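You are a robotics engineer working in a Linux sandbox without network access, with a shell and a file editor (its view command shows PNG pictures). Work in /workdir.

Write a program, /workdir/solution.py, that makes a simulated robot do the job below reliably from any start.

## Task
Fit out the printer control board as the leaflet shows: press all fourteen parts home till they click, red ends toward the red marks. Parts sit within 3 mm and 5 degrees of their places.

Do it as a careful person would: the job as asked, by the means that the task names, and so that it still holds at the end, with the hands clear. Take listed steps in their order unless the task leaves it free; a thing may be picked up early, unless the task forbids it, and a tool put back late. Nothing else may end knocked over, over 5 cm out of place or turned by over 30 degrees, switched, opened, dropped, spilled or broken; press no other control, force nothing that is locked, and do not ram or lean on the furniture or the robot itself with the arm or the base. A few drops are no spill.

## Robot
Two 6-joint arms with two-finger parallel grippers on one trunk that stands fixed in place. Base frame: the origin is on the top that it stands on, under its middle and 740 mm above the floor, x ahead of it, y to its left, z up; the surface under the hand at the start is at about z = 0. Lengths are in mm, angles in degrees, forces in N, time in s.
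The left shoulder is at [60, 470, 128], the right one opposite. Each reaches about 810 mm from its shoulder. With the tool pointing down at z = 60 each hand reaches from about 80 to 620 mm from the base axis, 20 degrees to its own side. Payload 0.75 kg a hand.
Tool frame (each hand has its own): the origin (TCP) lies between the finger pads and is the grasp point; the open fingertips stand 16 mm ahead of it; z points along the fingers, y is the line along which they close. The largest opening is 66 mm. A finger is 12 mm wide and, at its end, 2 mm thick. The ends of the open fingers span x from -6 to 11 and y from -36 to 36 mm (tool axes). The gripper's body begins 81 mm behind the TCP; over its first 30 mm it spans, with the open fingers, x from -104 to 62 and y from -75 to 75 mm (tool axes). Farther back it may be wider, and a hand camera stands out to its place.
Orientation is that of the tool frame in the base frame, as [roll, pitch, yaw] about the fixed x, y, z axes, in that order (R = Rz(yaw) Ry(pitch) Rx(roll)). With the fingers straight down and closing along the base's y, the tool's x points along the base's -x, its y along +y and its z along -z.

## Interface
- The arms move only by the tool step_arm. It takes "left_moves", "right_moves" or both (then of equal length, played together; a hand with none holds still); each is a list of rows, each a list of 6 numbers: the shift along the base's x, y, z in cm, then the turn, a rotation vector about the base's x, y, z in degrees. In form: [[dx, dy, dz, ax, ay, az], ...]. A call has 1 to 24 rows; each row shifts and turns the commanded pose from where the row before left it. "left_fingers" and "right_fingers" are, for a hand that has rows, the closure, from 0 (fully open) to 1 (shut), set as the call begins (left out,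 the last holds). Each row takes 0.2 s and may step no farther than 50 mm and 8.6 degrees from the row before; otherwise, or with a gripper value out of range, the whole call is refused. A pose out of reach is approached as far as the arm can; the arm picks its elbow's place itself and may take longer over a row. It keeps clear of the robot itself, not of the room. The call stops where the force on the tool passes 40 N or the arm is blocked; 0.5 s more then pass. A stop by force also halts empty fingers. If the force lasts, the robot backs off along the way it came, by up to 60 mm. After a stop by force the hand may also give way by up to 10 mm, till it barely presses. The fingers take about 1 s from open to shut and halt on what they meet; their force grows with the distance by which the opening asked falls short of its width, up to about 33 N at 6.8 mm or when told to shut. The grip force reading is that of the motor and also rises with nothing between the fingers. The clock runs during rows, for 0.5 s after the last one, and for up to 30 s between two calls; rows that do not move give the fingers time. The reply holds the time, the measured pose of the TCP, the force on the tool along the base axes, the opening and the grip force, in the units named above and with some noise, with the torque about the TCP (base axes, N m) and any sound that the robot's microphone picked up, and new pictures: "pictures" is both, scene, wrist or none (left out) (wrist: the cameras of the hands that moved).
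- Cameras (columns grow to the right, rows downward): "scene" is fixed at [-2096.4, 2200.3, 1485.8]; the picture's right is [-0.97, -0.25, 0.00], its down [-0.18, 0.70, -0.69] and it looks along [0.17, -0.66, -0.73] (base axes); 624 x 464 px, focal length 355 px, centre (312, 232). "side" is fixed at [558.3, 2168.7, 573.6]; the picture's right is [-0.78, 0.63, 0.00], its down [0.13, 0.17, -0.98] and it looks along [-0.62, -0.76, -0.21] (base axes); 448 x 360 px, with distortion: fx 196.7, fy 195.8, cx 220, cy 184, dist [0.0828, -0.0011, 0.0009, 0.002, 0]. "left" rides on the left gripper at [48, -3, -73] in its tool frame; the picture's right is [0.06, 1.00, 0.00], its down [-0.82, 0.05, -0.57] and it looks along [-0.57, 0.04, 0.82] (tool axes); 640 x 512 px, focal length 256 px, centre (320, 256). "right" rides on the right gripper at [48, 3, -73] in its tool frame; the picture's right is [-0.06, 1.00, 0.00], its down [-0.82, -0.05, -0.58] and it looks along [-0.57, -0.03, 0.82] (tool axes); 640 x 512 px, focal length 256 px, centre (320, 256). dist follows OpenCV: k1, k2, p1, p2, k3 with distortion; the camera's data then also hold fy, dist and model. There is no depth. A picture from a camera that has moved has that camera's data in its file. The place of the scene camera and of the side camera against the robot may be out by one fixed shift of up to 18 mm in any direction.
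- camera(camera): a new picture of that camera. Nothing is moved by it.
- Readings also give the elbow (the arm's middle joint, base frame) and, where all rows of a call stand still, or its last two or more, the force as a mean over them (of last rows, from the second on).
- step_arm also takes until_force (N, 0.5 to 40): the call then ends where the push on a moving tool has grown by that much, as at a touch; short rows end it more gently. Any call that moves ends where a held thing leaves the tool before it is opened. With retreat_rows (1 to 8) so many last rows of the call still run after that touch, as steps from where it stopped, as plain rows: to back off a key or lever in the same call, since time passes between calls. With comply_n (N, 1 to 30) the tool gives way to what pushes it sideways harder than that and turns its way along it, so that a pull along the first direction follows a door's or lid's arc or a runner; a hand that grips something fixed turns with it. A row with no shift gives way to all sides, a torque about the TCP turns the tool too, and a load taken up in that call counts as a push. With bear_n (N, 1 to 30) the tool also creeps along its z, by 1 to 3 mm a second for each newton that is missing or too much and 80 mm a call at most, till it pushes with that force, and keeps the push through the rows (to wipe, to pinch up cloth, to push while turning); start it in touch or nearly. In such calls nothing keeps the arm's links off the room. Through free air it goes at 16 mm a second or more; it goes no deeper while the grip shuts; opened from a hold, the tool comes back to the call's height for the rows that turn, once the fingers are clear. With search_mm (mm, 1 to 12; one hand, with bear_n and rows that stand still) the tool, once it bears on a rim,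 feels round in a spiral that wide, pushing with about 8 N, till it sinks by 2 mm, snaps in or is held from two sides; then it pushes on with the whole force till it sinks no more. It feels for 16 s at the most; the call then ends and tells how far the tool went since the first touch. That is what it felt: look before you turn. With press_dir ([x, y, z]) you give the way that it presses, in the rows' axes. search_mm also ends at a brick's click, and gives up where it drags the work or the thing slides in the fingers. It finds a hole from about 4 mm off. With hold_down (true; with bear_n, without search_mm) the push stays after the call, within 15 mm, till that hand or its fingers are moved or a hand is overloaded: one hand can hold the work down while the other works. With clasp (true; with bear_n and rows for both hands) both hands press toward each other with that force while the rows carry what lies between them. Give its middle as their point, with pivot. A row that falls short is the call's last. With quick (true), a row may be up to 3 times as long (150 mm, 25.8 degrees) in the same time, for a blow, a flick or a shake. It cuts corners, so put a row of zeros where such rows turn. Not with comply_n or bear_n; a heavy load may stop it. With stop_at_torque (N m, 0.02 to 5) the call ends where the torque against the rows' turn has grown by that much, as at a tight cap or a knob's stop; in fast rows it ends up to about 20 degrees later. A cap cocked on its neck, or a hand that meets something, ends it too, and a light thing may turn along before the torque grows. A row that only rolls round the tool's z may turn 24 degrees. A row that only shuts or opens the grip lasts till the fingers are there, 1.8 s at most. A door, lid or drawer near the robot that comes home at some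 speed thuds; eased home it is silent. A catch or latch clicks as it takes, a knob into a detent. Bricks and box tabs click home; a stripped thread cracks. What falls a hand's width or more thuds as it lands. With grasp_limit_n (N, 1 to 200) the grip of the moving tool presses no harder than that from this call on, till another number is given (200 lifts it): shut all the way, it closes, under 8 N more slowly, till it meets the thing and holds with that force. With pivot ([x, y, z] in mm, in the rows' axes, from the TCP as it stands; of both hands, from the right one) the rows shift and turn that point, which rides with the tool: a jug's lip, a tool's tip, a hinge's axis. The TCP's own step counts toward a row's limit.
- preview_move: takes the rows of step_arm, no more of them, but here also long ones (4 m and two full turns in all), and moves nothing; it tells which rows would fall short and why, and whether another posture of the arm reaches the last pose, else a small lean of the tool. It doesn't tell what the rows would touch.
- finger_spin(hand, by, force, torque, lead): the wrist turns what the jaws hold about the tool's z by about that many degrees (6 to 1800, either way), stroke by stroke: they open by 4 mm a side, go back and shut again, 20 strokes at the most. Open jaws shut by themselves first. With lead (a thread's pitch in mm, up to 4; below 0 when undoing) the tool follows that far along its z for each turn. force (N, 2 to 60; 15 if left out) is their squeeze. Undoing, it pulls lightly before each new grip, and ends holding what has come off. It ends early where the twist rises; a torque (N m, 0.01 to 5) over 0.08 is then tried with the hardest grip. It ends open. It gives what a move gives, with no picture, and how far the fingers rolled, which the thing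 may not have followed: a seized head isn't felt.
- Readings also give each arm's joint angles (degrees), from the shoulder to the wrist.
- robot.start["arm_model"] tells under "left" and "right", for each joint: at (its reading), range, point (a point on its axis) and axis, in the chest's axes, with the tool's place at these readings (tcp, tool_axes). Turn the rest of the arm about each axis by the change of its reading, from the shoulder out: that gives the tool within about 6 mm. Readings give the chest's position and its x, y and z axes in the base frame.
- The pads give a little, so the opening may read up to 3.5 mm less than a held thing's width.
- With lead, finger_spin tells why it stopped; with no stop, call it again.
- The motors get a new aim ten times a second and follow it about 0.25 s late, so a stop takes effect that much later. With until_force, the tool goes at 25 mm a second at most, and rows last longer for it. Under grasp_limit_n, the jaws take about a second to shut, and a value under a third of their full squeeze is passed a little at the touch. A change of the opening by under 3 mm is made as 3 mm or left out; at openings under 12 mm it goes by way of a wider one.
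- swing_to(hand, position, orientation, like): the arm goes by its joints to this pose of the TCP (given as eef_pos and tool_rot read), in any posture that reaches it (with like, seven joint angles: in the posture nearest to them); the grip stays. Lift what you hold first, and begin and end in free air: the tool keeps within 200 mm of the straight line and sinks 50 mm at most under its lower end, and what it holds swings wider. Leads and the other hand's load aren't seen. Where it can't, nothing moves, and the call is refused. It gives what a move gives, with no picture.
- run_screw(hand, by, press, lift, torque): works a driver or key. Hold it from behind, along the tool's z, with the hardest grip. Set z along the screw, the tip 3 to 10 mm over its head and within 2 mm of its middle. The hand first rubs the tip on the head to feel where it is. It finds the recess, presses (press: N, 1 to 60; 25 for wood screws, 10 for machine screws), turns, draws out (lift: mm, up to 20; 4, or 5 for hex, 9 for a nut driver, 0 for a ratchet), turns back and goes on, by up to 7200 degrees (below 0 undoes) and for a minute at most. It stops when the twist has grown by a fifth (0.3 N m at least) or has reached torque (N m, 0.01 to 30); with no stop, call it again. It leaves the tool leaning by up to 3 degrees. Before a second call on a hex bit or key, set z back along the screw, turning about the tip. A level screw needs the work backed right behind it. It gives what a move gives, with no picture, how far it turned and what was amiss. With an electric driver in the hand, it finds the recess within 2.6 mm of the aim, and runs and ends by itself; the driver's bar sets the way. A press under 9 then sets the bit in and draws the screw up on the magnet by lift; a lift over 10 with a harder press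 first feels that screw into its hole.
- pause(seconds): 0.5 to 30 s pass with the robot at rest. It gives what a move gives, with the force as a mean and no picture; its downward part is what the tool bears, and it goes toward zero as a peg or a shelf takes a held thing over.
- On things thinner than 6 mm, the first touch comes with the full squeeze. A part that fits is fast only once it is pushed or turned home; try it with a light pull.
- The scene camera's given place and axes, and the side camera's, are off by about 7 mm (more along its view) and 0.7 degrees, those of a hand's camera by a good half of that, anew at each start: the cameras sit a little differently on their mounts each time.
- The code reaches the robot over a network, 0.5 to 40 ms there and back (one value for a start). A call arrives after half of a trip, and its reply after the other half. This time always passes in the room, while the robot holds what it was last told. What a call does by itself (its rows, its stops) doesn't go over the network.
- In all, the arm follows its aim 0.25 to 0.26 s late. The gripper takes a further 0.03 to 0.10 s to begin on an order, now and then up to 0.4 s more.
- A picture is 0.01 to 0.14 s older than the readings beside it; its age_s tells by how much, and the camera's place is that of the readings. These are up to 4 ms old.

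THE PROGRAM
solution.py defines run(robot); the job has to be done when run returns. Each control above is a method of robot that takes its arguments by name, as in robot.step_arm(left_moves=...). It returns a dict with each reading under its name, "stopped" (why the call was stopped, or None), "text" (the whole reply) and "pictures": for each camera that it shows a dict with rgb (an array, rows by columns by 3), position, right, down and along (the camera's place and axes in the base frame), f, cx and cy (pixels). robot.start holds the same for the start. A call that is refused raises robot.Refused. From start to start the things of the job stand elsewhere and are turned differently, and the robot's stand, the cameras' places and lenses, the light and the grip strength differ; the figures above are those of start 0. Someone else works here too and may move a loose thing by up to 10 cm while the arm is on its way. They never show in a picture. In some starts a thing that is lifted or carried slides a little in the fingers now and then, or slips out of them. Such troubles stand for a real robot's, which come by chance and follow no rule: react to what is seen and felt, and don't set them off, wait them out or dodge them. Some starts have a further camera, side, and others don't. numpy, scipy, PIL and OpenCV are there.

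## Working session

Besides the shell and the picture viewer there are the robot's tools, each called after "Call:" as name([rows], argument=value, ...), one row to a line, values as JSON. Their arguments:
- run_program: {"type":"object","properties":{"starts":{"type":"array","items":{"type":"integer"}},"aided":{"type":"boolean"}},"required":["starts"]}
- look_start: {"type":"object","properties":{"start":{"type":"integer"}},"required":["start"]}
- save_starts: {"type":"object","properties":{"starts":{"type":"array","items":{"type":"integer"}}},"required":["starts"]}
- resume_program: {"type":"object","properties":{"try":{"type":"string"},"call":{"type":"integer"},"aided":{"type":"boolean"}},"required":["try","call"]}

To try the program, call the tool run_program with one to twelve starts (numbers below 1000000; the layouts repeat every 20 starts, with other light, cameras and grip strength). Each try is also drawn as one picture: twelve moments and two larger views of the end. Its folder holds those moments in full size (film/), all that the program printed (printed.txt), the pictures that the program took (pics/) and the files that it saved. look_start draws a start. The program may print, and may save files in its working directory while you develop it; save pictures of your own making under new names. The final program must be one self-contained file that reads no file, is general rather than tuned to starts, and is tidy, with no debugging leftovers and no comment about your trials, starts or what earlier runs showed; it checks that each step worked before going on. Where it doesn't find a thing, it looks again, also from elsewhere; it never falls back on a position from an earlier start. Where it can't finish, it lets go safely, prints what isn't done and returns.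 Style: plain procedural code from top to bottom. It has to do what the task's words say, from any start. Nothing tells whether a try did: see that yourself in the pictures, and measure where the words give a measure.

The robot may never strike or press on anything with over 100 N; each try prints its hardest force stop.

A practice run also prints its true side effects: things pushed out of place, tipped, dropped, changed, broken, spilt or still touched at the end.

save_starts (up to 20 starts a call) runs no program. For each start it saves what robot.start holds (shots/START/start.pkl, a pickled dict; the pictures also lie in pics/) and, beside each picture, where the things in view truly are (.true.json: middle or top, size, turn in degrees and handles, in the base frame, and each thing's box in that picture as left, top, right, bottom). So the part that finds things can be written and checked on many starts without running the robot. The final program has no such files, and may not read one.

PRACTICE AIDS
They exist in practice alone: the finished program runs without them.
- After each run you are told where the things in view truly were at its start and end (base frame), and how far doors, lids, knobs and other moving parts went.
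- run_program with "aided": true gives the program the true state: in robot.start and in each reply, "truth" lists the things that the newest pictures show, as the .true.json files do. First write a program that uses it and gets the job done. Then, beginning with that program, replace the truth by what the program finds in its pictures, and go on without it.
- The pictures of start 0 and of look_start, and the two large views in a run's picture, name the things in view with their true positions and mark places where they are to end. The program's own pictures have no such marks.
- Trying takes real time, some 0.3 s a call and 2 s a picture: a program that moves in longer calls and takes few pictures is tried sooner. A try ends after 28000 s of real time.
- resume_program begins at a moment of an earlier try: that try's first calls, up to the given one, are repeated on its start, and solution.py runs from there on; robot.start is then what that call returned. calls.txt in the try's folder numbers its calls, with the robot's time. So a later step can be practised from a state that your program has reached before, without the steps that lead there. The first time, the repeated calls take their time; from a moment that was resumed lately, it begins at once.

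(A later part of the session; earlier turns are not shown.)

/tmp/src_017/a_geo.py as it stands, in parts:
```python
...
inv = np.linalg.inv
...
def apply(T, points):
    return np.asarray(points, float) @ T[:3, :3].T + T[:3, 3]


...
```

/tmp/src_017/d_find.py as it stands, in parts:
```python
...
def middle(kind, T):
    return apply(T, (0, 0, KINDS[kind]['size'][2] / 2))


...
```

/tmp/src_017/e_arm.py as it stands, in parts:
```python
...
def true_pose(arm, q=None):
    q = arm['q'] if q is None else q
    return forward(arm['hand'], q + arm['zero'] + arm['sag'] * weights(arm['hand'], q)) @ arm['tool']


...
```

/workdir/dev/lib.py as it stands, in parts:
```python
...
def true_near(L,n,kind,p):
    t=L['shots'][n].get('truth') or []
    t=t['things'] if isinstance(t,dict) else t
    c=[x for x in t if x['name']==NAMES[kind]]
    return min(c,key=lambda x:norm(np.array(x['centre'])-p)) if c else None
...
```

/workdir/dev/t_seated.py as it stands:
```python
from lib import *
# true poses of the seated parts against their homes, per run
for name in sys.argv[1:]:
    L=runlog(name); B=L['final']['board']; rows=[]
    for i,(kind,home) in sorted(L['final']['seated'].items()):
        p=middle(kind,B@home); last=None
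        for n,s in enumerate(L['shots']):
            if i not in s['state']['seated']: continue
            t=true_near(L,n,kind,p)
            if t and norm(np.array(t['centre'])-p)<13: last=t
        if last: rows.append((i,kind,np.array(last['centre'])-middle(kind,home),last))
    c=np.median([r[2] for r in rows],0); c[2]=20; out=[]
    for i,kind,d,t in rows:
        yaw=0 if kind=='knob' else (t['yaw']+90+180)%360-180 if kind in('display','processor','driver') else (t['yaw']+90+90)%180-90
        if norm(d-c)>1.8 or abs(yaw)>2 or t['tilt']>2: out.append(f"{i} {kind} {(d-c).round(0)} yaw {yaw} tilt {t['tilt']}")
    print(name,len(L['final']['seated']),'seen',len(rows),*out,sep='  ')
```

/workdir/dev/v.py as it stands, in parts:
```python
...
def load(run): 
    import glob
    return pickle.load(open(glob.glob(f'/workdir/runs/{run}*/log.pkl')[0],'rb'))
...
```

Call:
run_program(starts=[44,45,46,47,48,49,50,51,52,53,54,55], aided=true)

```text
start 44: the program ran to its end; ended at 1194 s after 360 calls; force stops 0; side effects: none; picture: runs/018_start44/film.png
truly, at the start (base frame, mm): stepper driver middle [175.0, 170.0, 12.0], turned -155.0 degrees; stepper driver middle [246.0, 374.0, 14.0], turned -114.0 degrees; stepper driver middle [396.0, 249.0, 14.0], turned 38.0 degrees; stepper driver middle [468.0, -34.0, 14.0], turned -154.0 degrees; red fuse middle [213.0, 64.0, 5.0], turned -171.0 degrees; plug-in relay middle [318.0, 281.0, 17.0], turned 170.0 degrees; yellow fuse middle [412.0, -112.0, 8.0], turned -139.0 degrees; plug-in relay middle [407.0, 189.0, 17.0], turned 113.0 degrees; terminal block middle [166.0, -9.0, 12.0], turned -13.0 degrees; terminal block middle [175.0, -156.0, 12.0], turned 166.0 degrees; terminal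 block middle [293.0, -227.0, 12.0], turned -141.0 degrees; processor module middle [111.0, 8.0, 7.0], turned -28.0 degrees; display module middle [458.0, 127.0, 10.0], turned -33.0 degrees; menu knob middle [63.0, 130.0, 8.0], turned 164.0 degrees; leaflet middle [619.0, 48.0, 133.0], turned -90.0 degrees; scrap tray middle [350.0, 383.0, 13.0], turned -90.0 degrees
truly, at the end (base frame, mm): stepper driver middle [379.0, 47.0, 34.0], turned -90.0 degrees; stepper driver middle [379.0, 84.0, 34.0], turned -90.0 degrees; stepper driver middle [379.0, 123.0, 34.0], turned -90.0 degrees; stepper driver middle [379.0, 8.0, 34.0], turned -90.0 degrees; plug-in relay middle [302.0, 90.0, 37.0], turned -90.0 degrees; plug-in relay middle [335.0, 90.0, 37.0], turned 90.0 degrees; terminal block middle [309.0, -36.0, 33.0], turned -90.0 degrees; terminal block middle [385.0, -37.0, 33.0], turned 90.0 degrees; terminal block middle [347.0, -37.0, 33.0], turned 90.0 degrees; processor module middle [343.0, 21.0, 29.0], turned -90.0 degrees; display module middle [303.0, 40.0, 30.0], turned -90.0 degrees; menu knob middle [303.0, -4.0, 37.0], turned 169.0 degrees; new gear middle [215.0, 452.0, 9.0], turned -90.0 degrees; scrap tray middle [350.0, 383.0, 13.0], turned -90.0 degrees; worn gear middle [405.0, 538.0, 9.0], turned -90.0 degrees; cooling fan middle [380.0, 688.0, 7.0], turned -90.0 degrees
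All fourteen parts clicked home.
|8 stage noclick back |9 stage |11 gone |13 stage
cpu 181 pics 121 seated 14

start 45: the program ran to its end; ended at 1114 s after 339 calls; force stops 0; side effects: none; picture: runs/018_start45/film.png
truly, at the start (base frame, mm): stepper driver middle [244.0, -141.0, 14.0], turned -144.0 degrees; stepper driver middle [450.0, -28.0, 14.0], turned -115.0 degrees; red fuse middle [411.0, -287.0, 5.0], turned 86.0 degrees; plug-in relay middle [432.0, 73.0, 17.0], turned -42.0 degrees; terminal block middle [342.0, -183.0, 14.0], turned 142.0 degrees; terminal block middle [444.0, -163.0, 14.0], turned -80.0 degrees; processor module middle [277.0, -322.0, 7.0], turned 48.0 degrees; display module middle [352.0, -308.0, 8.0], turned 86.0 degrees; menu knob middle [247.0, 68.0, 10.0], turned 62.0 degrees; scrap tray middle [350.0, 283.0, 13.0], turned -90.0 degrees; leaflet middle [619.0, -52.0, 133.0], turned -90.0 degrees
truly, at the end (base frame, mm): stepper driver middle [379.0, -15.0, 34.0], turned -90.0 degrees; stepper driver middle [379.0, 23.0, 34.0], turned -90.0 degrees; stepper driver middle [379.0, -53.0, 34.0], turned -90.0 degrees; stepper driver middle [379.0, -91.0, 34.0], turned -90.0 degrees; red fuse middle [341.0, 29.0, 32.0], turned 93.0 degrees; plug-in relay middle [335.0, -10.0, 37.0], turned 89.0 degrees; yellow fuse middle [307.0, 28.0, 31.0], turned 90.0 degrees; terminal block middle [309.0, -136.0, 33.0], turned 90.0 degrees; terminal block middle [347.0, -136.0, 33.0], turned -90.0 degrees; processor module middle [343.0, -78.0, 29.0], turned -90.0 degrees; display module middle [303.0, -60.0, 30.0], turned -90.0 degrees; menu knob middle [303.0, -104.0, 37.0], turned 53.0 degrees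; scrap tray middle [350.0, 283.0, 13.0], turned -90.0 degrees; leaflet middle [619.0, 468.0, 133.0], turned -90.0 degrees
All fourteen parts clicked home.
|8 stage |9 stage unfit |11 stage
cpu 184 pics 112 seated 14

start 46: the program ran to its end; ended at 1091 s after 327 calls; force stops 0; side effects: none; picture: runs/018_start46/film.png
truly, at the start (base frame, mm): stepper driver middle [225.0, 211.0, 14.0], turned -4.0 degrees; stepper driver middle [367.0, 127.0, 14.0], turned -137.0 degrees; stepper driver middle [212.0, 137.0, 14.0], turned -112.0 degrees; stepper driver middle [169.0, 205.0, 14.0], turned 9.0 degrees; red fuse middle [122.0, -135.0, 3.0], turned 67.0 degrees; plug-in relay middle [322.0, 126.0, 17.0], turned -53.0 degrees; yellow fuse middle [337.0, 176.0, 5.0], turned 139.0 degrees; plug-in relay middle [482.0, 248.0, 15.0], turned -123.0 degrees; terminal block middle [212.0, -173.0, 17.0], turned -109.0 degrees; terminal block middle [69.0, -130.0, 12.0], turned 176.0 degrees; terminal block middle [380.0, -2.0, 14.0], turned -171.0 degrees; processor module middle [87.0, 106.0, 7.0], turned 23.0 degrees; display module middle [140.0, 27.0, 10.0], turned -144.0 degrees; menu knob middle [418.0, -117.0, 10.0], turned 106.0 degrees; leaflet middle [564.0, -40.0, 133.0], turned -90.0 degrees; scrap tray middle [300.0, 333.0, 13.0], turned -90.0 degrees
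truly, at the end (base frame, mm): stepper driver middle [329.0, 73.0, 34.0], turned -90.0 degrees; stepper driver middle [329.0, -41.0, 34.0], turned -90.0 degrees; stepper driver middle [329.0, 35.0, 34.0], turned -90.0 degrees; stepper driver middle [329.0, -3.0, 34.0], turned -90.0 degrees; red fuse middle [291.0, 77.0, 31.0], turned -90.0 degrees; plug-in relay middle [252.0, 40.0, 37.0], turned 90.0 degrees; yellow fuse middle [257.0, 77.0, 31.0], turned 89.0 degrees; plug-in relay middle [285.0, 40.0, 37.0], turned -89.0 degrees; terminal block middle [259.0, -87.0, 33.0], turned -90.0 degrees; terminal block middle [335.0, -87.0, 33.0], turned 90.0 degrees; terminal block middle [297.0, -87.0, 33.0], turned 90.0 degrees; processor module middle [293.0, -28.0, 30.0], turned -90.0 degrees; display module middle [253.0, -10.0, 30.0], turned -90.0 degrees; menu knob middle [253.0, -55.0, 37.0], turned 114.0 degrees; new gear middle [165.0, 402.0, 9.0], turned -90.0 degrees; scrap tray middle [300.0, 333.0, 13.0], turned -90.0 degrees
All fourteen parts clicked home.
|6 unfit back |8 stage noclick |9 stage unfit
cpu 180 pics 112 seated 14

start 47: the program ran to its end; ended at 1260 s after 410 calls; force stops 0; side effects: none; picture: runs/018_start47/film.png
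truly, at the start (base frame, mm): stepper driver middle [330.0, 320.0, 14.0], turned -46.0 degrees; stepper driver middle [255.0, 205.0, 14.0], turned -168.0 degrees; stepper driver middle [181.0, 95.0, 13.0], turned -59.0 degrees; stepper driver middle [472.0, 262.0, 14.0], turned 5.0 degrees; red fuse middle [266.0, -150.0, 4.0], turned -108.0 degrees; plug-in relay middle [437.0, 191.0, 17.0], turned 36.0 degrees; yellow fuse middle [356.0, -146.0, 4.0], turned 53.0 degrees; plug-in relay middle [343.0, 224.0, 17.0], turned 79.0 degrees; terminal block middle [468.0, 99.0, 14.0], turned -142.0 degrees; terminal block middle [403.0, 249.0, 14.0], turned 111.0 degrees; processor module middle [163.0, 200.0, 7.0], turned 56.0 degrees; display module middle [468.0, 25.0, 10.0], turned -65.0 degrees; scrap tray middle [350.0, 433.0, 13.0], turned -90.0 degrees; leaflet middle [616.0, 112.0, 133.0], turned -90.0 degrees; new gear middle [215.0, 503.0, 9.0], turned -90.0 degrees
truly, at the end (base frame, mm): red fuse middle [341.0, 177.0, 31.0], turned -91.0 degrees; plug-in relay middle [335.0, 140.0, 37.0], turned 91.0 degrees; plug-in relay middle [303.0, 140.0, 37.0], turned 90.0 degrees; terminal block middle [347.0, 14.0, 33.0], turned -90.0 degrees; terminal block middle [385.0, 14.0, 33.0], turned 90.0 degrees; terminal block middle [309.0, 14.0, 33.0], turned 90.0 degrees; processor module middle [343.0, 72.0, 28.0], turned -90.0 degrees; display module middle [303.0, 90.0, 30.0], turned -90.0 degrees; menu knob middle [303.0, 46.0, 37.0], turned -21.0 degrees; scrap tray middle [350.0, 433.0, 13.0], turned -90.0 degrees; cooling fan middle [380.0, 738.0, 7.0], turned -90.0 degrees
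All fourteen parts clicked home.
!the arm was bl |6 noclick |8 stage unfit back unfit noclick back slid3 turned noclick back slid3 turned |10 gone
cpu 187 pics 124 seated 14

start 48: the program ran to its end; ended at 1107 s after 346 calls; force stops 0; side effects: none; picture: runs/018_start48/film.png
truly, at the start (base frame, mm): stepper driver middle [516.0, 231.0, 12.0], turned 51.0 degrees; stepper driver middle [373.0, 190.0, 14.0], turned -156.0 degrees; stepper driver middle [439.0, 28.0, 14.0], turned -29.0 degrees; stepper driver middle [248.0, 86.0, 14.0], turned -154.0 degrees; red fuse middle [91.0, -202.0, 3.0], turned -17.0 degrees; plug-in relay middle [339.0, 136.0, 10.0], turned -180.0 degrees; yellow fuse middle [102.0, -110.0, 3.0], turned -42.0 degrees; plug-in relay middle [164.0, 182.0, 11.0], turned 135.0 degrees; terminal block middle [311.0, -288.0, 12.0], turned 29.0 degrees; terminal block middle [142.0, -116.0, 12.0], turned 88.0 degrees; terminal block middle [463.0, -118.0, 14.0], turned 54.0 degrees; processor module middle [427.0, 233.0, 9.0], turned -106.0 degrees; display module middle [244.0, -62.0, 10.0], turned -20.0 degrees; menu knob middle [192.0, 5.0, 10.0], turned 105.0 degrees; scrap tray middle [350.0, 333.0, 13.0], turned -90.0 degrees; leaflet middle [623.0, -19.0, 133.0], turned -90.0 degrees
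truly, at the end (base frame, mm): stepper driver middle [379.0, -41.0, 34.0], turned -90.0 degrees; stepper driver middle [379.0, 35.0, 34.0], turned -90.0 degrees; stepper driver middle [379.0, 73.0, 34.0], turned -90.0 degrees; stepper driver middle [379.0, -3.0, 34.0], turned -90.0 degrees; red fuse middle [341.0, 78.0, 31.0], turned -93.0 degrees; plug-in relay middle [335.0, 40.0, 37.0], turned 88.0 degrees; yellow fuse middle [307.0, 78.0, 31.0], turned 91.0 degrees; plug-in relay middle [303.0, 41.0, 37.0], turned 91.0 degrees; terminal block middle [309.0, -86.0, 33.0], turned -90.0 degrees; terminal block middle [385.0, -86.0, 33.0], turned 90.0 degrees; terminal block middle [347.0, -86.0, 33.0], turned 90.0 degrees; processor module middle [343.0, -28.0, 28.0], turned -90.0 degrees; display module middle [303.0, -11.0, 30.0], turned -89.0 degrees; menu knob middle [303.0, -54.0, 37.0], turned 102.0 degrees; new gear middle [215.0, 403.0, 9.0], turned -90.0 degrees; scrap tray middle [350.0, 333.0, 13.0], turned -90.0 degrees
All fourteen parts clicked home.
|2 slid2 |6 slid5 |7 nopick gone stage slid5 noclick noclick noclick |9 stage
cpu 191 pics 115 seated 14

start 49: the program ran to its end; ended at 1209 s after 352 calls; force stops 0; side effects: none; picture: runs/018_start49/film.png
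truly, at the start (base frame, mm): stepper driver middle [183.0, 108.0, 12.0], turned 6.0 degrees; stepper driver middle [317.0, 234.0, 14.0], turned 94.0 degrees; stepper driver middle [145.0, -2.0, 12.0], turned 131.0 degrees; stepper driver middle [449.0, -90.0, 14.0], turned 114.0 degrees; red fuse middle [212.0, -186.0, 5.0], turned -60.0 degrees; plug-in relay middle [136.0, 190.0, 15.0], turned 111.0 degrees; yellow fuse middle [382.0, 208.0, 5.0], turned 100.0 degrees; plug-in relay middle [259.0, 108.0, 17.0], turned 122.0 degrees; terminal block middle [477.0, 96.0, 14.0], turned 138.0 degrees; terminal block middle [350.0, -223.0, 7.0], turned 177.0 degrees; terminal block middle [382.0, -169.0, 9.0], turned -12.0 degrees; processor module middle [224.0, 227.0, 9.0], turned -68.0 degrees; display module middle [278.0, -253.0, 8.0], turned 99.0 degrees; menu knob middle [470.0, -9.0, 10.0], turned -61.0 degrees; leaflet middle [621.0, 56.0, 133.0], turned -90.0 degrees; scrap tray middle [350.0, 383.0, 13.0], turned -90.0 degrees
truly, at the end (base frame, mm): stepper driver middle [379.0, 8.0, 34.0], turned -90.0 degrees; stepper driver middle [379.0, 85.0, 34.0], turned -90.0 degrees; stepper driver middle [379.0, 123.0, 34.0], turned -90.0 degrees; stepper driver middle [379.0, 46.0, 34.0], turned -90.0 degrees; red fuse middle [341.0, 127.0, 31.0], turned -91.0 degrees; plug-in relay middle [335.0, 90.0, 37.0], turned -90.0 degrees; yellow fuse middle [307.0, 128.0, 31.0], turned 89.0 degrees; plug-in relay middle [303.0, 90.0, 37.0], turned -90.0 degrees; terminal block middle [347.0, -36.0, 33.0], turned 90.0 degrees; terminal block middle [385.0, -37.0, 33.0], turned -89.0 degrees; terminal block middle [309.0, -37.0, 33.0], turned 90.0 degrees;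 processor module middle [343.0, 22.0, 28.0], turned -90.0 degrees; display module middle [303.0, 40.0, 30.0], turned -90.0 degrees; menu knob middle [303.0, -5.0, 37.0], turned -54.0 degrees; new gear middle [215.0, 452.0, 9.0], turned -90.0 degrees; scrap tray middle [350.0, 383.0, 13.0], turned -90.0 degrees
All fourteen parts clicked home.
|8 stage |9 stage
cpu 191 pics 113 seated 14

start 50: the program ran to its end; ended at 1118 s after 347 calls; force stops 0; side effects: none; picture: runs/018_start50/film.png
truly, at the start (base frame, mm): stepper driver middle [296.0, 223.0, 14.0], turned -79.0 degrees; stepper driver middle [462.0, 174.0, 14.0], turned -78.0 degrees; stepper driver middle [417.0, 293.0, 14.0], turned 90.0 degrees; stepper driver middle [435.0, 22.0, 14.0], turned 10.0 degrees; yellow fuse middle [248.0, -202.0, 4.0], turned -123.0 degrees; plug-in relay middle [432.0, -24.0, 17.0], turned -67.0 degrees; terminal block middle [397.0, -257.0, 12.0], turned -25.0 degrees; display module middle [378.0, 197.0, 10.0], turned -179.0 degrees; scrap tray middle [350.0, 383.0, 13.0], turned -90.0 degrees; leaflet middle [605.0, 51.0, 133.0], turned -89.0 degrees; worn gear middle [405.0, 538.0, 9.0], turned -90.0 degrees; leaflet middle [619.0, 568.0, 133.0], turned -90.0 degrees
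truly, at the end (base frame, mm): stepper driver middle [379.0, 8.0, 34.0], turned -90.0 degrees; red fuse middle [341.0, 127.0, 31.0], turned -90.0 degrees; plug-in relay middle [335.0, 89.0, 37.0], turned -90.0 degrees; plug-in relay middle [303.0, 90.0, 37.0], turned -89.0 degrees; terminal block middle [347.0, -37.0, 33.0], turned -90.0 degrees; terminal block middle [309.0, -36.0, 33.0], turned 90.0 degrees; terminal block middle [385.0, -37.0, 33.0], turned -90.0 degrees; processor module middle [343.0, 22.0, 28.0], turned -90.0 degrees; display module middle [303.0, 40.0, 30.0], turned -90.0 degrees; menu knob middle [303.0, -5.0, 37.0], turned 66.0 degrees; scrap tray middle [350.0, 383.0, 13.0], turned -90.0 degrees; cooling fan middle [380.0, 688.0, 7.0], turned -90.0 degrees
All fourteen parts clicked home.
|5 nopick gone |9 stage
cpu 178 pics 110 seated 14

start 51: the program ran to its end; ended at 1055 s after 313 calls; force stops 0; side effects: none; picture: runs/018_start51/film.png
truly, at the start (base frame, mm): stepper driver middle [435.0, -64.0, 14.0], turned 142.0 degrees; stepper driver middle [481.0, 173.0, 14.0], turned -56.0 degrees; red fuse middle [482.0, 122.0, 5.0], turned -53.0 degrees; plug-in relay middle [244.0, -12.0, 17.0], turned -175.0 degrees; terminal block middle [328.0, -81.0, 14.0], turned 65.0 degrees; terminal block middle [404.0, 215.0, 14.0], turned 65.0 degrees; processor module middle [335.0, 224.0, 9.0], turned -16.0 degrees; menu knob middle [464.0, 13.0, 10.0], turned -37.0 degrees; scrap tray middle [350.0, 383.0, 13.0], turned -90.0 degrees; leaflet middle [619.0, 48.0, 133.0], turned -90.0 degrees; worn gear middle [405.0, 538.0, 9.0], turned -90.0 degrees
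truly, at the end (base frame, mm): stepper driver middle [379.0, 9.0, 34.0], turned -90.0 degrees; stepper driver middle [379.0, 85.0, 34.0], turned -90.0 degrees; stepper driver middle [379.0, 47.0, 34.0], turned -90.0 degrees; stepper driver middle [379.0, 123.0, 34.0], turned -90.0 degrees; plug-in relay middle [335.0, 90.0, 37.0], turned -90.0 degrees; terminal block middle [385.0, -36.0, 33.0], turned -90.0 degrees; terminal block middle [309.0, -36.0, 33.0], turned 90.0 degrees; terminal block middle [347.0, -36.0, 33.0], turned 90.0 degrees; processor module middle [343.0, 22.0, 29.0], turned -90.0 degrees; display module middle [303.0, 39.0, 30.0], turned -90.0 degrees; menu knob middle [303.0, -4.0, 37.0], turned -28.0 degrees; scrap tray middle [350.0, 383.0, 13.0], turned -90.0 degrees; cooling fan middle [380.0, 688.0, 7.0], turned -90.0 degrees; leaflet middle [618.0, 568.0, 133.0], turned -90.0 degrees
All fourteen parts clicked home.
|8 stage |9 stage unfit
cpu 169 pics 107 seated 14

start 52: the program ran to its end; ended at 1250 s after 379 calls; force stops 0; side effects: none; picture: runs/018_start52/film.png
truly, at the start (base frame, mm): stepper driver middle [354.0, -75.0, 14.0], turned 90.0 degrees; stepper driver middle [301.0, 192.0, 14.0], turned 7.0 degrees; stepper driver middle [259.0, 297.0, 14.0], turned 61.0 degrees; stepper driver middle [461.0, 179.0, 14.0], turned 117.0 degrees; red fuse middle [306.0, -237.0, 3.0], turned 96.0 degrees; plug-in relay middle [256.0, -68.0, 17.0], turned -156.0 degrees; plug-in relay middle [378.0, 185.0, 17.0], turned -96.0 degrees; terminal block middle [213.0, -215.0, 12.0], turned 14.0 degrees; processor module middle [191.0, 296.0, 9.0], turned 152.0 degrees; display module middle [70.0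, -90.0, 8.0], turned -114.0 degrees; scrap tray middle [350.0, 383.0, 13.0], turned -90.0 degrees; leaflet middle [605.0, 10.0, 133.0], turned -91.0 degrees
truly, at the end (base frame, mm): stepper driver middle [379.0, 85.0, 34.0], turned -90.0 degrees; stepper driver middle [379.0, 123.0, 34.0], turned -89.0 degrees; red fuse middle [341.0, 127.0, 31.0], turned -90.0 degrees; plug-in relay middle [303.0, 89.0, 37.0], turned -90.0 degrees; plug-in relay middle [335.0, 90.0, 37.0], turned -90.0 degrees; terminal block middle [347.0, -36.0, 33.0], turned -89.0 degrees; terminal block middle [385.0, -36.0, 33.0], turned -90.0 degrees; terminal block middle [309.0, -36.0, 33.0], turned 90.0 degrees; processor module middle [343.0, 22.0, 29.0], turned -90.0 degrees; display module middle [303.0, 40.0, 30.0], turned -90.0 degrees; menu knob middle [303.0, -4.0, 37.0], turned -54.0 degrees; scrap tray middle [350.0, 383.0, 13.0], turned -90.0 degrees; cooling fan middle [380.0, 688.0, 7.0], turned -90.0 degrees; leaflet middle [618.0, 568.0, 133.0], turned -90.0 degrees
All fourteen parts clicked home.
|7 nopick gone stage unfit |8 stage |9 stage
cpu 200 pics 122 seated 14

start 53: the program ran to its end; ended at 1271 s after 384 calls; force stops 1, the hardest at 40 N; side effects: none; picture: runs/018_start53/film.png
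truly, at the start (base frame, mm): stepper driver middle [433.0, -87.0, 14.0], turned -128.0 degrees; plug-in relay middle [337.0, -286.0, 13.0], turned -146.0 degrees; yellow fuse middle [483.0, -135.0, 5.0], turned -152.0 degrees; plug-in relay middle [476.0, 80.0, 17.0], turned 92.0 degrees; terminal block middle [336.0, -419.0, 7.0], turned 155.0 degrees; processor module middle [449.0, -15.0, 9.0], turned 25.0 degrees; display module middle [374.0, -12.0, 10.0], turned 172.0 degrees; menu knob middle [250.0, 17.0, 10.0], turned 25.0 degrees; scrap tray middle [350.0, 183.0, 13.0], turned -90.0 degrees; leaflet middle [620.0, -155.0, 133.0], turned -91.0 degrees; worn gear middle [405.0, 338.0, 9.0], turned -90.0 degrees; leaflet middle [619.0, 368.0, 133.0], turned -90.0 degrees
truly, at the end (base frame, mm): stepper driver middle [379.0, -116.0, 34.0], turned -90.0 degrees; stepper driver middle [379.0, -77.0, 34.0], turned -90.0 degrees; stepper driver middle [379.0, -192.0, 34.0], turned -90.0 degrees; stepper driver middle [379.0, -154.0, 34.0], turned -90.0 degrees; red fuse middle [341.0, -73.0, 31.0], turned -88.0 degrees; plug-in relay middle [303.0, -111.0, 37.0], turned 88.0 degrees; yellow fuse middle [307.0, -73.0, 31.0], turned 90.0 degrees; plug-in relay middle [335.0, -110.0, 37.0], turned 90.0 degrees; terminal block middle [309.0, -237.0, 33.0], turned 90.0 degrees; terminal block middle [347.0, -237.0, 33.0], turned 90.0 degrees; terminal block middle [385.0, -237.0, 33.0], turned 90.0 degrees; processor module middle [343.0, -178.0, 29.0], turned -90.0 degrees; display module middle [303.0, -161.0, 29.0], turned -90.0 degrees; menu knob middle [303.0, -205.0, 37.0], turned 24.0 degrees; cooling fan middle [380.0, 488.0, 7.0], turned -90.0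 degrees; worn gear middle [405.0, 338.0, 9.0], turned -90.0 degrees
All fourteen parts clicked home.
|4 stage |7 noclick !the force on t slid2 turned back turned |8 unfit back unfit stage |9 stage
cpu 207 pics 127 seated 14

start 54: the program ran to its end; ended at 1132 s after 362 calls; force stops 0; side effects: none; picture: runs/018_start54/film.png
truly, at the start (base frame, mm): stepper driver middle [431.0, -134.0, 14.0], turned 9.0 degrees; stepper driver middle [330.0, 130.0, 14.0], turned -68.0 degrees; stepper driver middle [381.0, -177.0, 14.0], turned 80.0 degrees; yellow fuse middle [469.0, -14.0, 5.0], turned -132.0 degrees; plug-in relay middle [405.0, 93.0, 17.0], turned 142.0 degrees; terminal block middle [413.0, -285.0, 14.0], turned -38.0 degrees; display module middle [330.0, 80.0, 10.0], turned -8.0 degrees; menu knob middle [247.0, 87.0, 10.0], turned -149.0 degrees; scrap tray middle [350.0, 283.0, 13.0], turned -90.0 degrees; leaflet middle [622.0, 27.0, 133.0], turned -90.0 degrees; worn gear middle [405.0, 438.0, 9.0], turned -90.0 degrees
truly, at the end (base frame, mm): stepper driver middle [379.0, -91.0, 34.0], turned -90.0 degrees; stepper driver middle [379.0, -15.0, 34.0], turned -90.0 degrees; stepper driver middle [379.0, 23.0, 34.0], turned -90.0 degrees; stepper driver middle [379.0, -53.0, 34.0], turned -90.0 degrees; red fuse middle [341.0, 29.0, 31.0], turned 91.0 degrees; plug-in relay middle [335.0, -11.0, 37.0], turned -90.0 degrees; yellow fuse middle [307.0, 28.0, 31.0], turned 92.0 degrees; terminal block middle [309.0, -136.0, 33.0], turned -90.0 degrees; terminal block middle [347.0, -136.0, 33.0], turned -91.0 degrees; terminal block middle [385.0, -136.0, 33.0], turned -90.0 degrees; processor module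 middle [343.0, -78.0, 29.0], turned -90.0 degrees; display module middle [303.0, -60.0, 30.0], turned -89.0 degrees; menu knob middle [303.0, -104.0, 37.0], turned -139.0 degrees; scrap tray middle [350.0, 283.0, 13.0], turned -90.0 degrees; leaflet middle [619.0, 468.0, 133.0], turned -90.0 degrees
All fourteen parts clicked home.
|0 slid2 |2 gone |5 noclick |8 stage |9 stage
cpu 193 pics 110 seated 14

start 55: the program ran to its end; ended at 1130 s after 339 calls; force stops 0; side effects: none; picture: runs/018_start55/film.png
truly, at the start (base frame, mm): stepper driver middle [378.0, 158.0, 14.0], turned -79.0 degrees; stepper driver middle [218.0, 133.0, 14.0], turned 33.0 degrees; stepper driver middle [322.0, 165.0, 14.0], turned 67.0 degrees; stepper driver middle [257.0, 135.0, 14.0], turned -179.0 degrees; red fuse middle [210.0, -29.0, 5.0], turned -3.0 degrees; plug-in relay middle [442.0, 252.0, 17.0], turned -57.0 degrees; yellow fuse middle [181.0, 40.0, 3.0], turned -99.0 degrees; plug-in relay middle [248.0, -62.0, 17.0], turned -60.0 degrees; terminal block middle [164.0, -294.0, 12.0], turned -3.0 degrees; terminal block middle [130.0, -64.0, 12.0], turned -14.0 degrees; terminal block middle [231.0, 30.0, 14.0], turned 58.0 degrees; processor module middle [442.0, -60.0, 9.0], turned -173.0 degrees; display module middle [164.0, 219.0, 8.0], turned -70.0 degrees; menu knob middle [98.0, 48.0, 8.0], turned -98.0 degrees; scrap tray middle [350.0, 283.0, 13.0], turned -90.0 degrees; worn gear middle [405.0, 438.0, 9.0], turned -90.0 degrees
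truly, at the end (base frame, mm): stepper driver middle [379.0, -53.0, 34.0], turned -90.0 degrees; stepper driver middle [379.0, 23.0, 34.0], turned -90.0 degrees; stepper driver middle [379.0, -91.0, 34.0], turned -90.0 degrees; stepper driver middle [379.0, -15.0, 34.0], turned -90.0 degrees; plug-in relay middle [303.0, -11.0, 37.0], turned -89.0 degrees; yellow fuse middle [307.0, 27.0, 31.0], turned 91.0 degrees; plug-in relay middle [335.0, -11.0, 37.0], turned -90.0 degrees; terminal block middle [347.0, -136.0, 33.0], turned -90.0 degrees; terminal block middle [309.0, -136.0, 33.0], turned -90.0 degrees; terminal block middle [385.0, -136.0, 33.0], turned -90.0 degrees; processor module middle [343.0, -78.0, 29.0], turned -90.0 degrees; display module middle [303.0, -60.0, 30.0], turned -90.0 degrees; menu knob middle [303.0, -104.0, 37.0], turned -83.0 degrees; new gear middle [215.0, 353.0, 9.0], turned -90.0 degrees; scrap tray middle [350.0, 283.0, 13.0], turned -90.0 degrees; worn gear middle [405.0, 438.0, 9.0], turned -90.0 degrees
All fourteen parts clicked home.
|1 stage |2 gone |3 nopick |8 stage
cpu 192 pics 113 seated 14
```

```bash
cd /workdir; ./py dev/t_seated.py runs/018_start*; for a in "44 8" "46 6" "47 8" "48 7" "53 7" "53 8"; do set -- $a; echo "--- $a"; dev/inc 018_start$1 $2; done; head -5 runs/018_start47/trace.txt
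```

```text
--- 44 8
[183/66] ==== 8 yellow fuse
[187/68] examine right yellow fuse L [ 413.3 -106.3 3.4] t10.1 -> yellow fuse L [ 415.4 -108.4 7.9] t12.0
[187/68] pick right w 19 gap 25 tilt 8 cost 8.2 [225. -0. 4.2] tip [ 0. -2.3 13.6]
[193/70] held fit 0.77 [] [ 0.1 -0.1 -0. ] tip [ 0. -1.2 13. ] gap 17.8
[194/71] held fit 0.77 match 0.64 [-0. 0. -0.] tip [ 0. -1.2 13. ] gap 17.8
[203/73] examine left yellow fuse L [225. -0. 4.2] t20.0 -> yellow fuse L [225.4 -0.2 4.9] t12.3
[203/73] pick left w 19 gap 34 tilt 50 cost 3.2 home tip [-0. 1.1 13.5]
[208/75] held fit 0.50 [] [-0.6 -0. 0.1] tip [-0.1 1.1 12.3] gap 17.8
[210/76] held fit 0.69 match 0.74 [ 0.4 0.1 -0.1] tip [ 0.1 1.5 12.1] gap 17.8
[214/76] press False [-0.5 0.1 7.3 -0.3 -0. -0.1] [ 1.4 13.6 -8.6 -6. 2.3 -3.5] 17.6
[214/76] BACK
[216/77] held fit 0.69 match 0.36 turn 8 0.38 [-1.4 -0.7 -0. ] tip [ 0.1 0. 12.5] gap 17.6
[224/79] examine left yellow fuse L [225.4 -0.2 4.9] t20.0 -> yellow fuse L [218.7 8.4 4.7] t12.1
[224/79] pick left w 19 gap 34 tilt 50 cost 3.3 home tip [-0. 1.1 13.5]
[230/81] held fit 0.63 [] [-0.2 0. 0.1] tip [-0. 1.5 13.1] gap 17.8
[232/82] held fit 0.63 match 0.72 [-0. 0. -0.] tip [-0. 1.5 13.1] gap 17.8
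[237/82] press True [-0.6 0.5 6.8 -0.6 0. -0.2] [ 1.1 1.4 0.6 -5.1 1.4 -0.5] 17.8
--- 46 6
[144/55] ==== 6 relay
[147/57] examine left relay [478.2 251.1 16.5] t11.8 -> relay [478.7 250.2 18.5] t13.2
[147/57] pick left w 22 gap 37 tilt 24 cost 1.1 home tip [-0. 0. 16.]
[155/59] held fit 0.00 [] [0. 0. 0.] tip [ 0. -0.6 15.1] gap 20.9
[157/60] held fit 0.00 match 0.65 turn -2 0.66 [0. 0. 0.] tip [ 0. -0.6 15.1] gap 20.9
[157/60] BACK
[159/61] held fit 0.51 match 0.68 [ 0.1 -0.2 -0.2] tip [ 0.1 -0.7 14.9] gap 20.9
[166/63] examine left relay [478.7 250.2 18.5] t20.0 -> relay [479.3 250. 18.3] t13.3
[166/63] pick left w 22 gap 37 tilt 24 cost 1.1 home tip [-0. -0. 16.]
[174/65] held fit 0.44 [] [-0. -0.5 -0. ] tip [ 0.2 -0.4 15.1] gap 20.9
[176/66] held fit 0.44 match 0.71 [ 0. -0. 0.] tip [ 0.2 -0.4 15.1] gap 20.9
[182/66] press True [-0.6 -0.3 7.6 -0.2 0.1 -0.3] [-0.4 0.6 0.6 -2.4 1.7 1. ] 20.9
--- 47 8
[202/67] ==== 8 yellow fuse
[205/69] examine right yellow fuse L [ 360.2 -147.1 3.1] t12.0 -> yellow fuse L [ 359.8 -144.8 4.4] t10.7
[205/69] pick right w 19 gap 34 tilt 4 cost 5.8 [225. 0. 4.1] tip [ 0. 0. 13.5]
[213/71] held fit 0.66 [] [-0. -0.4 -0. ] tip [-0. -1.2 12.6] gap 17.8
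[215/72] held fit 0.69 match 0.66 turn -2 0.67 [ 0.2 -0.4 -0. ] tip [-0.1 -1.6 12.8] gap 17.8
[224/74] examine left yellow fuse L [225. 0. 4.1] t20.0 -> yellow fuse L [224.6 0.8 5.7] t11.7
[224/74] pick left w 19 gap 34 tilt 47 cost 2.5 home tip [-0. 0.9 13.5]
[231/76] held fit 0.00 [] [ 0. 0. -0.] tip [-0. 1.4 14. ] gap 18.1
[233/77] held fit 0.00 match 0.61 [ 0. 0. -0.] tip [-0. 1.4 14. ] gap 18.1
[233/77] BACK
[235/78] held fit 0.00 match 0.68 [ 0. 0. -0.] tip [-0. 1.4 14. ] gap 18.1
[241/80] examine left yellow fuse L [224.6 0.8 5.7] t20.0 -> yellow fuse L [224.9 0.8 5.6] t11.7
[241/80] pick left w 19 gap 34 tilt 47 cost 2.6 home tip [-0. 0.9 13.5]
[250/82] held fit 0.71 [] [0.1 0.1 0.1] tip [-0.1 1.5 13.4] gap 17.8
[252/83] held fit 0.71 match 0.76 turn 2 0.77 [-0. -0. 0.] tip [-0.1 1.5 13.4] gap 17.8
[258/83] press False [ 0. -0.4 6. -0.3 -0.5 -0.5] [ 0.4 5.8 0.8 -4. 1.9 -0.6] 17.8
[258/83] BACK
[260/84] held fit 0.71 match 0.54 turn 20 0.58 [ 2. 2.1 20. ] SLID TURNED tip [-0.1 4.1 14.6] gap 17.8
[269/86] examine left yellow fuse L [224.9 0.8 5.6] t20.0 -> yellow fuse L [227.7 -1.3 5.5] t13.1
[269/86] pick left w 19 gap 34 tilt 50 cost 3.0 home tip [ 0. 1.1 13.5]
[278/88] held fit 0.62 [] [-0.8 0. 0.1] tip [-0.2 1.2 13.4] gap 17.8
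[280/89] held fit 0.62 match 0.78 [-0. 0. 0.] tip [-0.2 1.2 13.4] gap 17.8
[285/89] press False [-0.3 -0.6 8. -0.2 -0. -0.2] [ 1.8 16.8 -9.9 -4. 2.3 -3.1] 17.8
[285/89] BACK
[287/90] held fit 0.62 match 0.40 turn 4 0.43 [2.3 2.2 4. ] SLID TURNED tip [-0.2 4.4 13.9] gap 17.8
[296/92] examine left yellow fuse L [227.7 -1.3 5.5] t20.0 -> yellow fuse L [234. 9.5 5.3] t13.2
[296/92] pick left w 19 gap 34 tilt 50 cost 3.5 home tip [ 0. 1. 13.5]
[304/94] held fit 0.45 [] [-0.4 -0. 0.1] tip [-0.1 2.1 8.1] gap 17.8
[306/95] held fit 0.52 match 0.70 [ 0.4 -0.1 -0. ] tip [-0.2 2.3 7.8] gap 17.8
[315/95] press True [-0.2 0. 6.3 -0.4 -0.2 -0.3] [ 0.5 0. 0.4 -2.4 0.5 -0.4] 17.8
--- 48 7
[174/61] ==== 7 relay
[176/63] examine left relay L [163.7 185.1 10. ] t10.9 -> relay L [163.2 184.2 9.1] t12.1
[176/63] pick left w 16 gap 31 tilt 44 cost 3.4 home tip [ 0. 0. 16.]
[178/64] NOPICK [65.8, 65.8, 30.8, 30.8]
[180/66] examine left relay L [163.2 184.2 9.1] t12.1 -> None
[183/69] examine left relay L [131. 257.5 10.1] t11.3 -> relay L [131.3 257.7 9.3] t11.6
[183/69] pick left w 16 gap 31 tilt 8 cost 6.7 [225. 45. 11.] tip [-0. -0. 16.]
[186/71] held fit 0.63 [] [ 0. -0.4 0.1] tip [ 1. -0.1 16.3] gap 14.8
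[188/72] held fit 0.63 match 0.58 turn -2 0.65 [ 0.6 4.8 -2. ] SLID tip [-3.8 -0.1 16.2] gap 14.8
[194/74] examine left relay L [225. 45. 11.] t20.0 -> relay L [225.2 43.9 11.6] t11.9
[194/74] pick left w 16 gap 31 tilt 44 cost 3.5 home tip [-0. -0. 16.]
[197/76] held fit 0.47 [] [-0.1 0. -0. ] tip [ 1.6 -0.2 17.1] gap 14.8
[199/77] held fit 0.80 match 0.75 [ 0.2 -0.6 0.1] tip [ 1.8 -0.2 16.5] gap 14.8
[205/77] press False [-0. 0.4 7.9 -0. -0.6 0.1] [-5.8 -1.1 1.4 0.1 -4.6 -4.3] 14.8
[206/78] held fit 0.85 match 0.91 [ 0.1 -0.2 -0.1] tip [ 1.9 -0.2 16.3] gap 14.8
[212/78] press False [-0.3 -0.1 8. -0.1 0. 0.2] [-0.1 0.3 1.9 0.5 -7.5 0.1] 14.8
[213/78] press False [-0.1 0.3 1.9 0.5 -7.5 0.1] [ 1.5 0.4 1.5 2. -10.7 -0.4] 15.0
[214/78] [] stopped in row 2 (left hand): the force on the tool changed by as much as was asked; the commanded pose now lies on the row's line, as far along as the tool g
[215/79] held fit 0.85 match 0.85 [0.5 0.3 0. ] tip [ 1.3 -0.2 16.1] gap 14.8
[223/79] press True [ 0.1 0.2 8. -0.2 -0.3 0.4] [ 0.3 0.2 1.5 0.9 -5.6 1.1] 14.8
--- 53 7
[177/67] ==== 7 relay
[181/69] examine right relay L [ 333.5 -286.7 11.5] t10.0 -> relay L [ 335.8 -287.3 13.2] t11.5
[181/69] pick right w 16 gap 31 tilt 47 cost 5.2 home tip [-0. 0. 16.]
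[185/71] held fit 0.62 [] [-0.2 -0.1 0.1] tip [ 1.9 0.1 15.6] gap 14.7
[187/72] held fit 0.62 match 0.39 [-0.3 -0.1 -0. ] tip [ 2.2 0.1 15.7] gap 14.7
[195/72] press False [-0.6 -0.1 6.3 -0.1 -0.1 -0.3] [-0.8 -1.2 2. -7.1 -7.5 -2.6] 15.0
[196/72] [] stopped in row 3 (right hand): the force on the tool passed its limit at 40 N 
[197/73] held fit 0.62 match 0.57 turn 8 0.63 [1.9 0.9 8. ] SLID TURNED tip [ 0.1 0.1 15.4] gap 15.0
[197/73] BACK
[199/74] held fit 0.62 match 0.42 [-0. 0. -0.] TURNED tip [ 0.1 0.1 15.4] gap 15.0
[205/76] examine right relay L [ 335.8 -287.3 13.2] t20.0 -> relay L [ 335.1 -285.7 13.6] t11.2
[205/76] pick right w 16 gap 31 tilt 47 cost 4.8 home tip [ 0. -0. 16.]
[210/78] held fit 0.56 [] [-0.3 -0.1 0.1] tip [ 1.5 0. 16. ] gap 14.7
[212/79] held fit 0.56 match 0.37 [-0. -0. -0.] tip [ 1.5 0. 16. ] gap 14.7
[217/79] press True [ 0.1 0. 6.9 0.1 -0.4 -0.2] [ 0. -0.1 1.1 -1.5 -3.9 -1.3] 14.7
--- 53 8
[219/79] ==== 8 yellow fuse
[224/81] examine left yellow fuse L [ 481.3 -136.6 3.5] t9.8 -> yellow fuse L [ 480.6 -137.9 3.7] t12.1
[224/81] pick left w 19 gap 34 tilt 53 cost 4.4 home tip [ 0. 1.1 13.5]
[230/83] held fit 0.00 [] [ 0. 0. -0.] tip [ 0. 2.3 12. ] gap 17.8
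[233/84] held fit 0.00 match 0.63 [ 0. 0. -0.] tip [ 0. 2.3 12. ] gap 17.8
[233/84] BACK
[235/85] held fit 0.00 match 0.65 turn 2 0.66 [ 0. 0. -0.] tip [ 0. 2.3 12. ] gap 17.8
[243/87] examine left yellow fuse L [ 480.6 -137.9 3.7] t20.0 -> yellow fuse L [ 483. -140.3 3.7] t11.7
[243/87] pick right w 19 gap 34 tilt 1 cost 6.3 [225. -90. 4.2] tip [ 0. -2.9 13.6]
[252/89] held fit 0.52 [] [ 1.4 0. -0. ] tip [ 0.3 -1.2 14.6] gap 17.8
[253/90] held fit 0.52 match 0.56 turn 2 0.56 [ 0.3 0.1 -0. ] tip [ 0.3 -1.1 14.9] gap 17.8
[262/92] examine left yellow fuse L [225. -90. 4.2] t20.0 -> yellow fuse L [225.5 -90.2 4.3] t12.0
[262/92] pick left w 19 gap 34 tilt 47 cost 3.0 home tip [-0. 0.9 13.5]
[267/94] held fit 0.71 [] [-0.5 -0.1 0.1] tip [ 0. 1.1 13.2] gap 17.8
[269/95] held fit 0.71 match 0.68 [-0. 0. 0.] tip [ 0. 1.1 13.2] gap 17.8
[279/95] press True [-0.5 -0.7 7.6 -0.3 -0.1 -0.6] [-0.7 -0.4 1.3 -1.9 0.6 -0.2] 17.8
[46/24]     [] stopped in row 14 (right hand): the arm was blocked (upper arm on something outside); the commanded pose is now the measured one
[48/26] ==== 0 display
[53/28] examine left display [472.9  24.8   8.7] t11.1 -> display [471.5  24.9   9.6] t10.2
[53/28] pick left w 46 gap 61 tilt 24 cost 2.3 home tip [0.  0.  3.9]
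[59/30]   held fit 0.59 [] [ 0.2 -0.8 -0. ]   tip [ 0.  -0.2  3.2] gap 44.8Traceback (most recent call last):
  File "/workdir/dev/t_seated.py", line 4, in <module>
    L=runlog(name); B=L['final']['board']; rows=[]
  File "/workdir/dev/lib.py", line 19, in runlog
    def runlog(name): return pickle.load(open(glob.glob(f'/workdir/runs/{name}*/log.pkl')[0],'rb'))
                                              ~~~~~~~~~~~~~~~~~~~~~~~~~~~~~~~~~~~~~~~~~~~^^^
IndexError: list index out of range
```

```bash
cd /workdir; ./py dev/t_seated.py $(cd runs; ls -d 018_start*) | tail -20; cat > dev/t_bias.py <<'E'
from lib import *
import os
R=[]
for d in sorted(glob.glob('/workdir/runs/01[6789]_start*')+glob.glob('/workdir/runs/02*_start*')):
    if not os.path.exists(d+'/log.pkl'): continue
    L=pickle.load(open(d+'/log.pkl','rb')); P={p['call']:p for p in L['plays']}; B=L['final']['board'][:3,3]
    Bt=np.r_[345+50*round((B[0]-345)/50),47.5+50*round((B[1]-47)/50)]
    for n,s in enumerate(L['shots']):
        if 'held' in s and 'board' in s:
            h=s['held']; kind=h['kind']; arm=dict([a for a in s['state']['arms'] if a['hand']==s['hand']][0],q=s['q']); W=true_pose(arm); T=W@h['pose']; p=middle(kind,T)
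            t=true_near(L,n,kind,p)
            if not t or h['pressed']: continue
            e=(np.array(t['centre'][:2])-Bt)-apply(inv(s['board']),p)[:2]; ez=t['centre'][2]-20-apply(inv(s['board']),p)[2]
            c=next((c for c in range(s['call'],s['call']+14) if c in P and 'search_mm' in P[c]['args']),None)
            if c is None: continue
            R.append(dict(run=os.path.basename(d),kind=kind,hand=s['hand'],dirn=W[:3,2],e=np.r_[e,ez],dur=P[c]['reply']['time']-P[c-1]['reply']['time'],ok='snap' in P[c]['reply']['text'],txt=P[c]['reply']['stopped']))
pickle.dump(R,open('/tmp/bias.pkl','wb'))
def cls(r): return ('fuse' if 'fuse' in r['kind'] else r['kind'],r['run'][:3] if r['run']>'018' else 'old','up' if r['dirn'][2]<-.85 else r['hand']+(' fwd' if r['dirn'][0]>.3 else ' back' if r['dirn'][0]<-.3 else ' side'))
for k in sorted({cls(r) for r in R}):
    X=[r for r in R if cls(r)==k]; e=np.array([r['e'] for r in X]); du=np.array([r['dur'] for r in X])
    if len(X)>2: print(k,len(X),'bias',e.mean(0),'sd',e.std(0),'quick',(du<5.5).sum(),'med',np.median(du).round(1),'fail',sum(not r['ok'] for r in X))
E
./py dev/t_bias.py
```

```text
018_start44  14  seen  13  8 yellow fuse [ 0.  0. -0.] yaw -1.0 tilt 4
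018_start45  14  seen  13  7 relay [ 0. -1.  0.] yaw 0.0 tilt 4  9 red fuse [0. 1. 0.] yaw 3.0 tilt 3
018_start46  14  seen  13  7 relay [-1.  0.  0.] yaw 0.0 tilt 3
018_start47  14  seen  13
018_start48  14  seen  13  6 relay [0. 0. 0.] yaw -2.0 tilt 3  7 relay [0. 1. 0.] yaw 1.0 tilt 4  9 red fuse [ 0.  0. -0.] yaw -3.0 tilt 0
018_start49  14  seen  13  0 display [ 0.  0. -1.] yaw 0.0 tilt 3
018_start50  14  seen  13  7 relay [0. 0. 0.] yaw 1.0 tilt 3  8 yellow fuse [ 0.  0. -0.] yaw -1.0 tilt 3
018_start51  14  seen  13
018_start52  14  seen  13  8 yellow fuse [ 0.  0. -0.] yaw -1.0 tilt 3
018_start53  14  seen  13  6 relay [0. 1. 0.] yaw 0.0 tilt 3  7 relay [0. 0. 0.] yaw -2.0 tilt 4
018_start54  14  seen  13  6 relay [ 0. -1.  0.] yaw 0.0 tilt 3
018_start55  14  seen  13Traceback (most recent call last):
  File "/workdir/dev/t_bias.py", line 12, in <module>
    if not t or h['pressed']: continue
                ~^^^^^^^^^^^
KeyError: 'pressed'
```

```bash
cd /workdir; sed -i "s/h\['pressed'\]/h.get('pressed')/" dev/t_bias.py; ./py dev/t_bias.py; ./py - <<'E'
import pickle,collections,re
R=pickle.load(open('/tmp/bias.pkl','rb'))
c=collections.Counter((r['ok'],re.sub(r'[\d.]+','#',(r['txt'] or '')[:150])) for r in R)
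for k,v in c.most_common(): print(v,k)
E
```

```text
('display', '018', 'up') 12 bias [-0.24 -0.08 -0.36] sd [0.56 0.36 0.38] quick 4 med 6.1 fail 0
('display', 'old', 'up') 20 bias [-0.21 -0.08 -0.25] sd [0.5  0.31 0.54] quick 11 med 4.8 fail 1
('driver', '018', 'up') 48 bias [ 0.02 -0.   -0.35] sd [0.48 0.37 0.57] quick 2 med 9.5 fail 1
('driver', 'old', 'up') 81 bias [ 0.    0.04 -0.3 ] sd [0.45 0.36 0.69] quick 12 med 9.3 fail 4
('fuse', '018', 'left back') 8 bias [-0.22  0.27 -0.97] sd [0.47 0.49 0.95] quick 8 med 4.1 fail 0
('fuse', '018', 'left fwd') 15 bias [ 0.14  0.1  -1.32] sd [0.36 0.34 1.07] quick 6 med 7.2 fail 4
('fuse', '018', 'right fwd') 3 bias [ 0.18  0.21 -1.69] sd [0.31 0.23 0.62] quick 0 med 6.9 fail 0
('fuse', 'old', 'left back') 14 bias [-0.29  0.12 -1.45] sd [0.37 0.35 0.9 ] quick 11 med 3.9 fail 0
('fuse', 'old', 'left fwd') 24 bias [ 0.24  0.09 -1.84] sd [0.43 0.38 1.28] quick 3 med 7.3 fail 5
('fuse', 'old', 'right fwd') 4 bias [ 0.15  0.14 -1.17] sd [0.2  0.32 0.64] quick 1 med 7.5 fail 0
('knob', '018', 'up') 12 bias [-0.26 -0.1  -0.37] sd [0.3  0.36 0.53] quick 10 med 3.2 fail 0
('knob', 'old', 'up') 20 bias [-0.26 -0.06 -0.47] sd [0.25 0.41 0.41] quick 9 med 6.2 fail 0
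('processor', '018', 'up') 12 bias [-0.31  0.39 -0.04] sd [0.71 0.35 0.41] quick 4 med 6.3 fail 0
('processor', 'old', 'up') 21 bias [-0.08  0.33 -0.27] sd [0.59 0.33 0.85] quick 15 med 3.8 fail 1
('relay', '018', 'up') 20 bias [ 0.3   0.21 -1.13] sd [0.3 0.4 0.6] quick 7 med 6.4 fail 1
('relay', 'old', 'up') 35 bias [ 0.3   0.19 -1.09] sd [0.36 0.33 0.59] quick 9 med 5.9 fail 2
('terminal', '018', 'right fwd') 3 bias [ 0.22 -0.03 -0.79] sd [0.19 0.17 0.24] quick 0 med 8.0 fail 0
('terminal', '018', 'up') 30 bias [-0.15  0.03 -0.66] sd [0.38 0.32 0.53] quick 23 med 3.2 fail 0
('terminal', 'old', 'right fwd') 6 bias [-0.02  0.21 -0.75] sd [0.18 0.29 0.41] quick 1 med 7.8 fail 0
('terminal', 'old', 'right side') 4 bias [ 0.11  0.04 -0.68] sd [0.17 0.4  0.22] quick 1 med 8.0 fail 0
('terminal', 'old', 'up') 50 bias [-0.11 -0.04 -0.8 ] sd [0.36 0.35 0.52] quick 34 med 3.2 fail 2
249 (True, 'stopped in row # (left hand): it sank and bears again, or is held from two sides; the commanded pose is now the measured one')
188 (True, 'stopped in row # (right hand): it sank and bears again, or is held from two sides; the commanded pose is now the measured one')
10 (False, 'stopped in row # (left hand): it sank and bears again, or is held from two sides; the commanded pose is now the measured one')
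7 (False, '')
5 (False, 'stopped in row # (left hand): the force on the tool passed its limit at # N (the readings are from after the stop); the commanded pose is now the mea')
1 (True, 'stopped in row # (left hand): the force on the tool passed its limit at # N (the readings are from after the stop); the commanded pose is now the mea')
1 (False, 'stopped in row # (right hand): it sank and bears again, or is held from two sides; the commanded pose is now the measured one')
```

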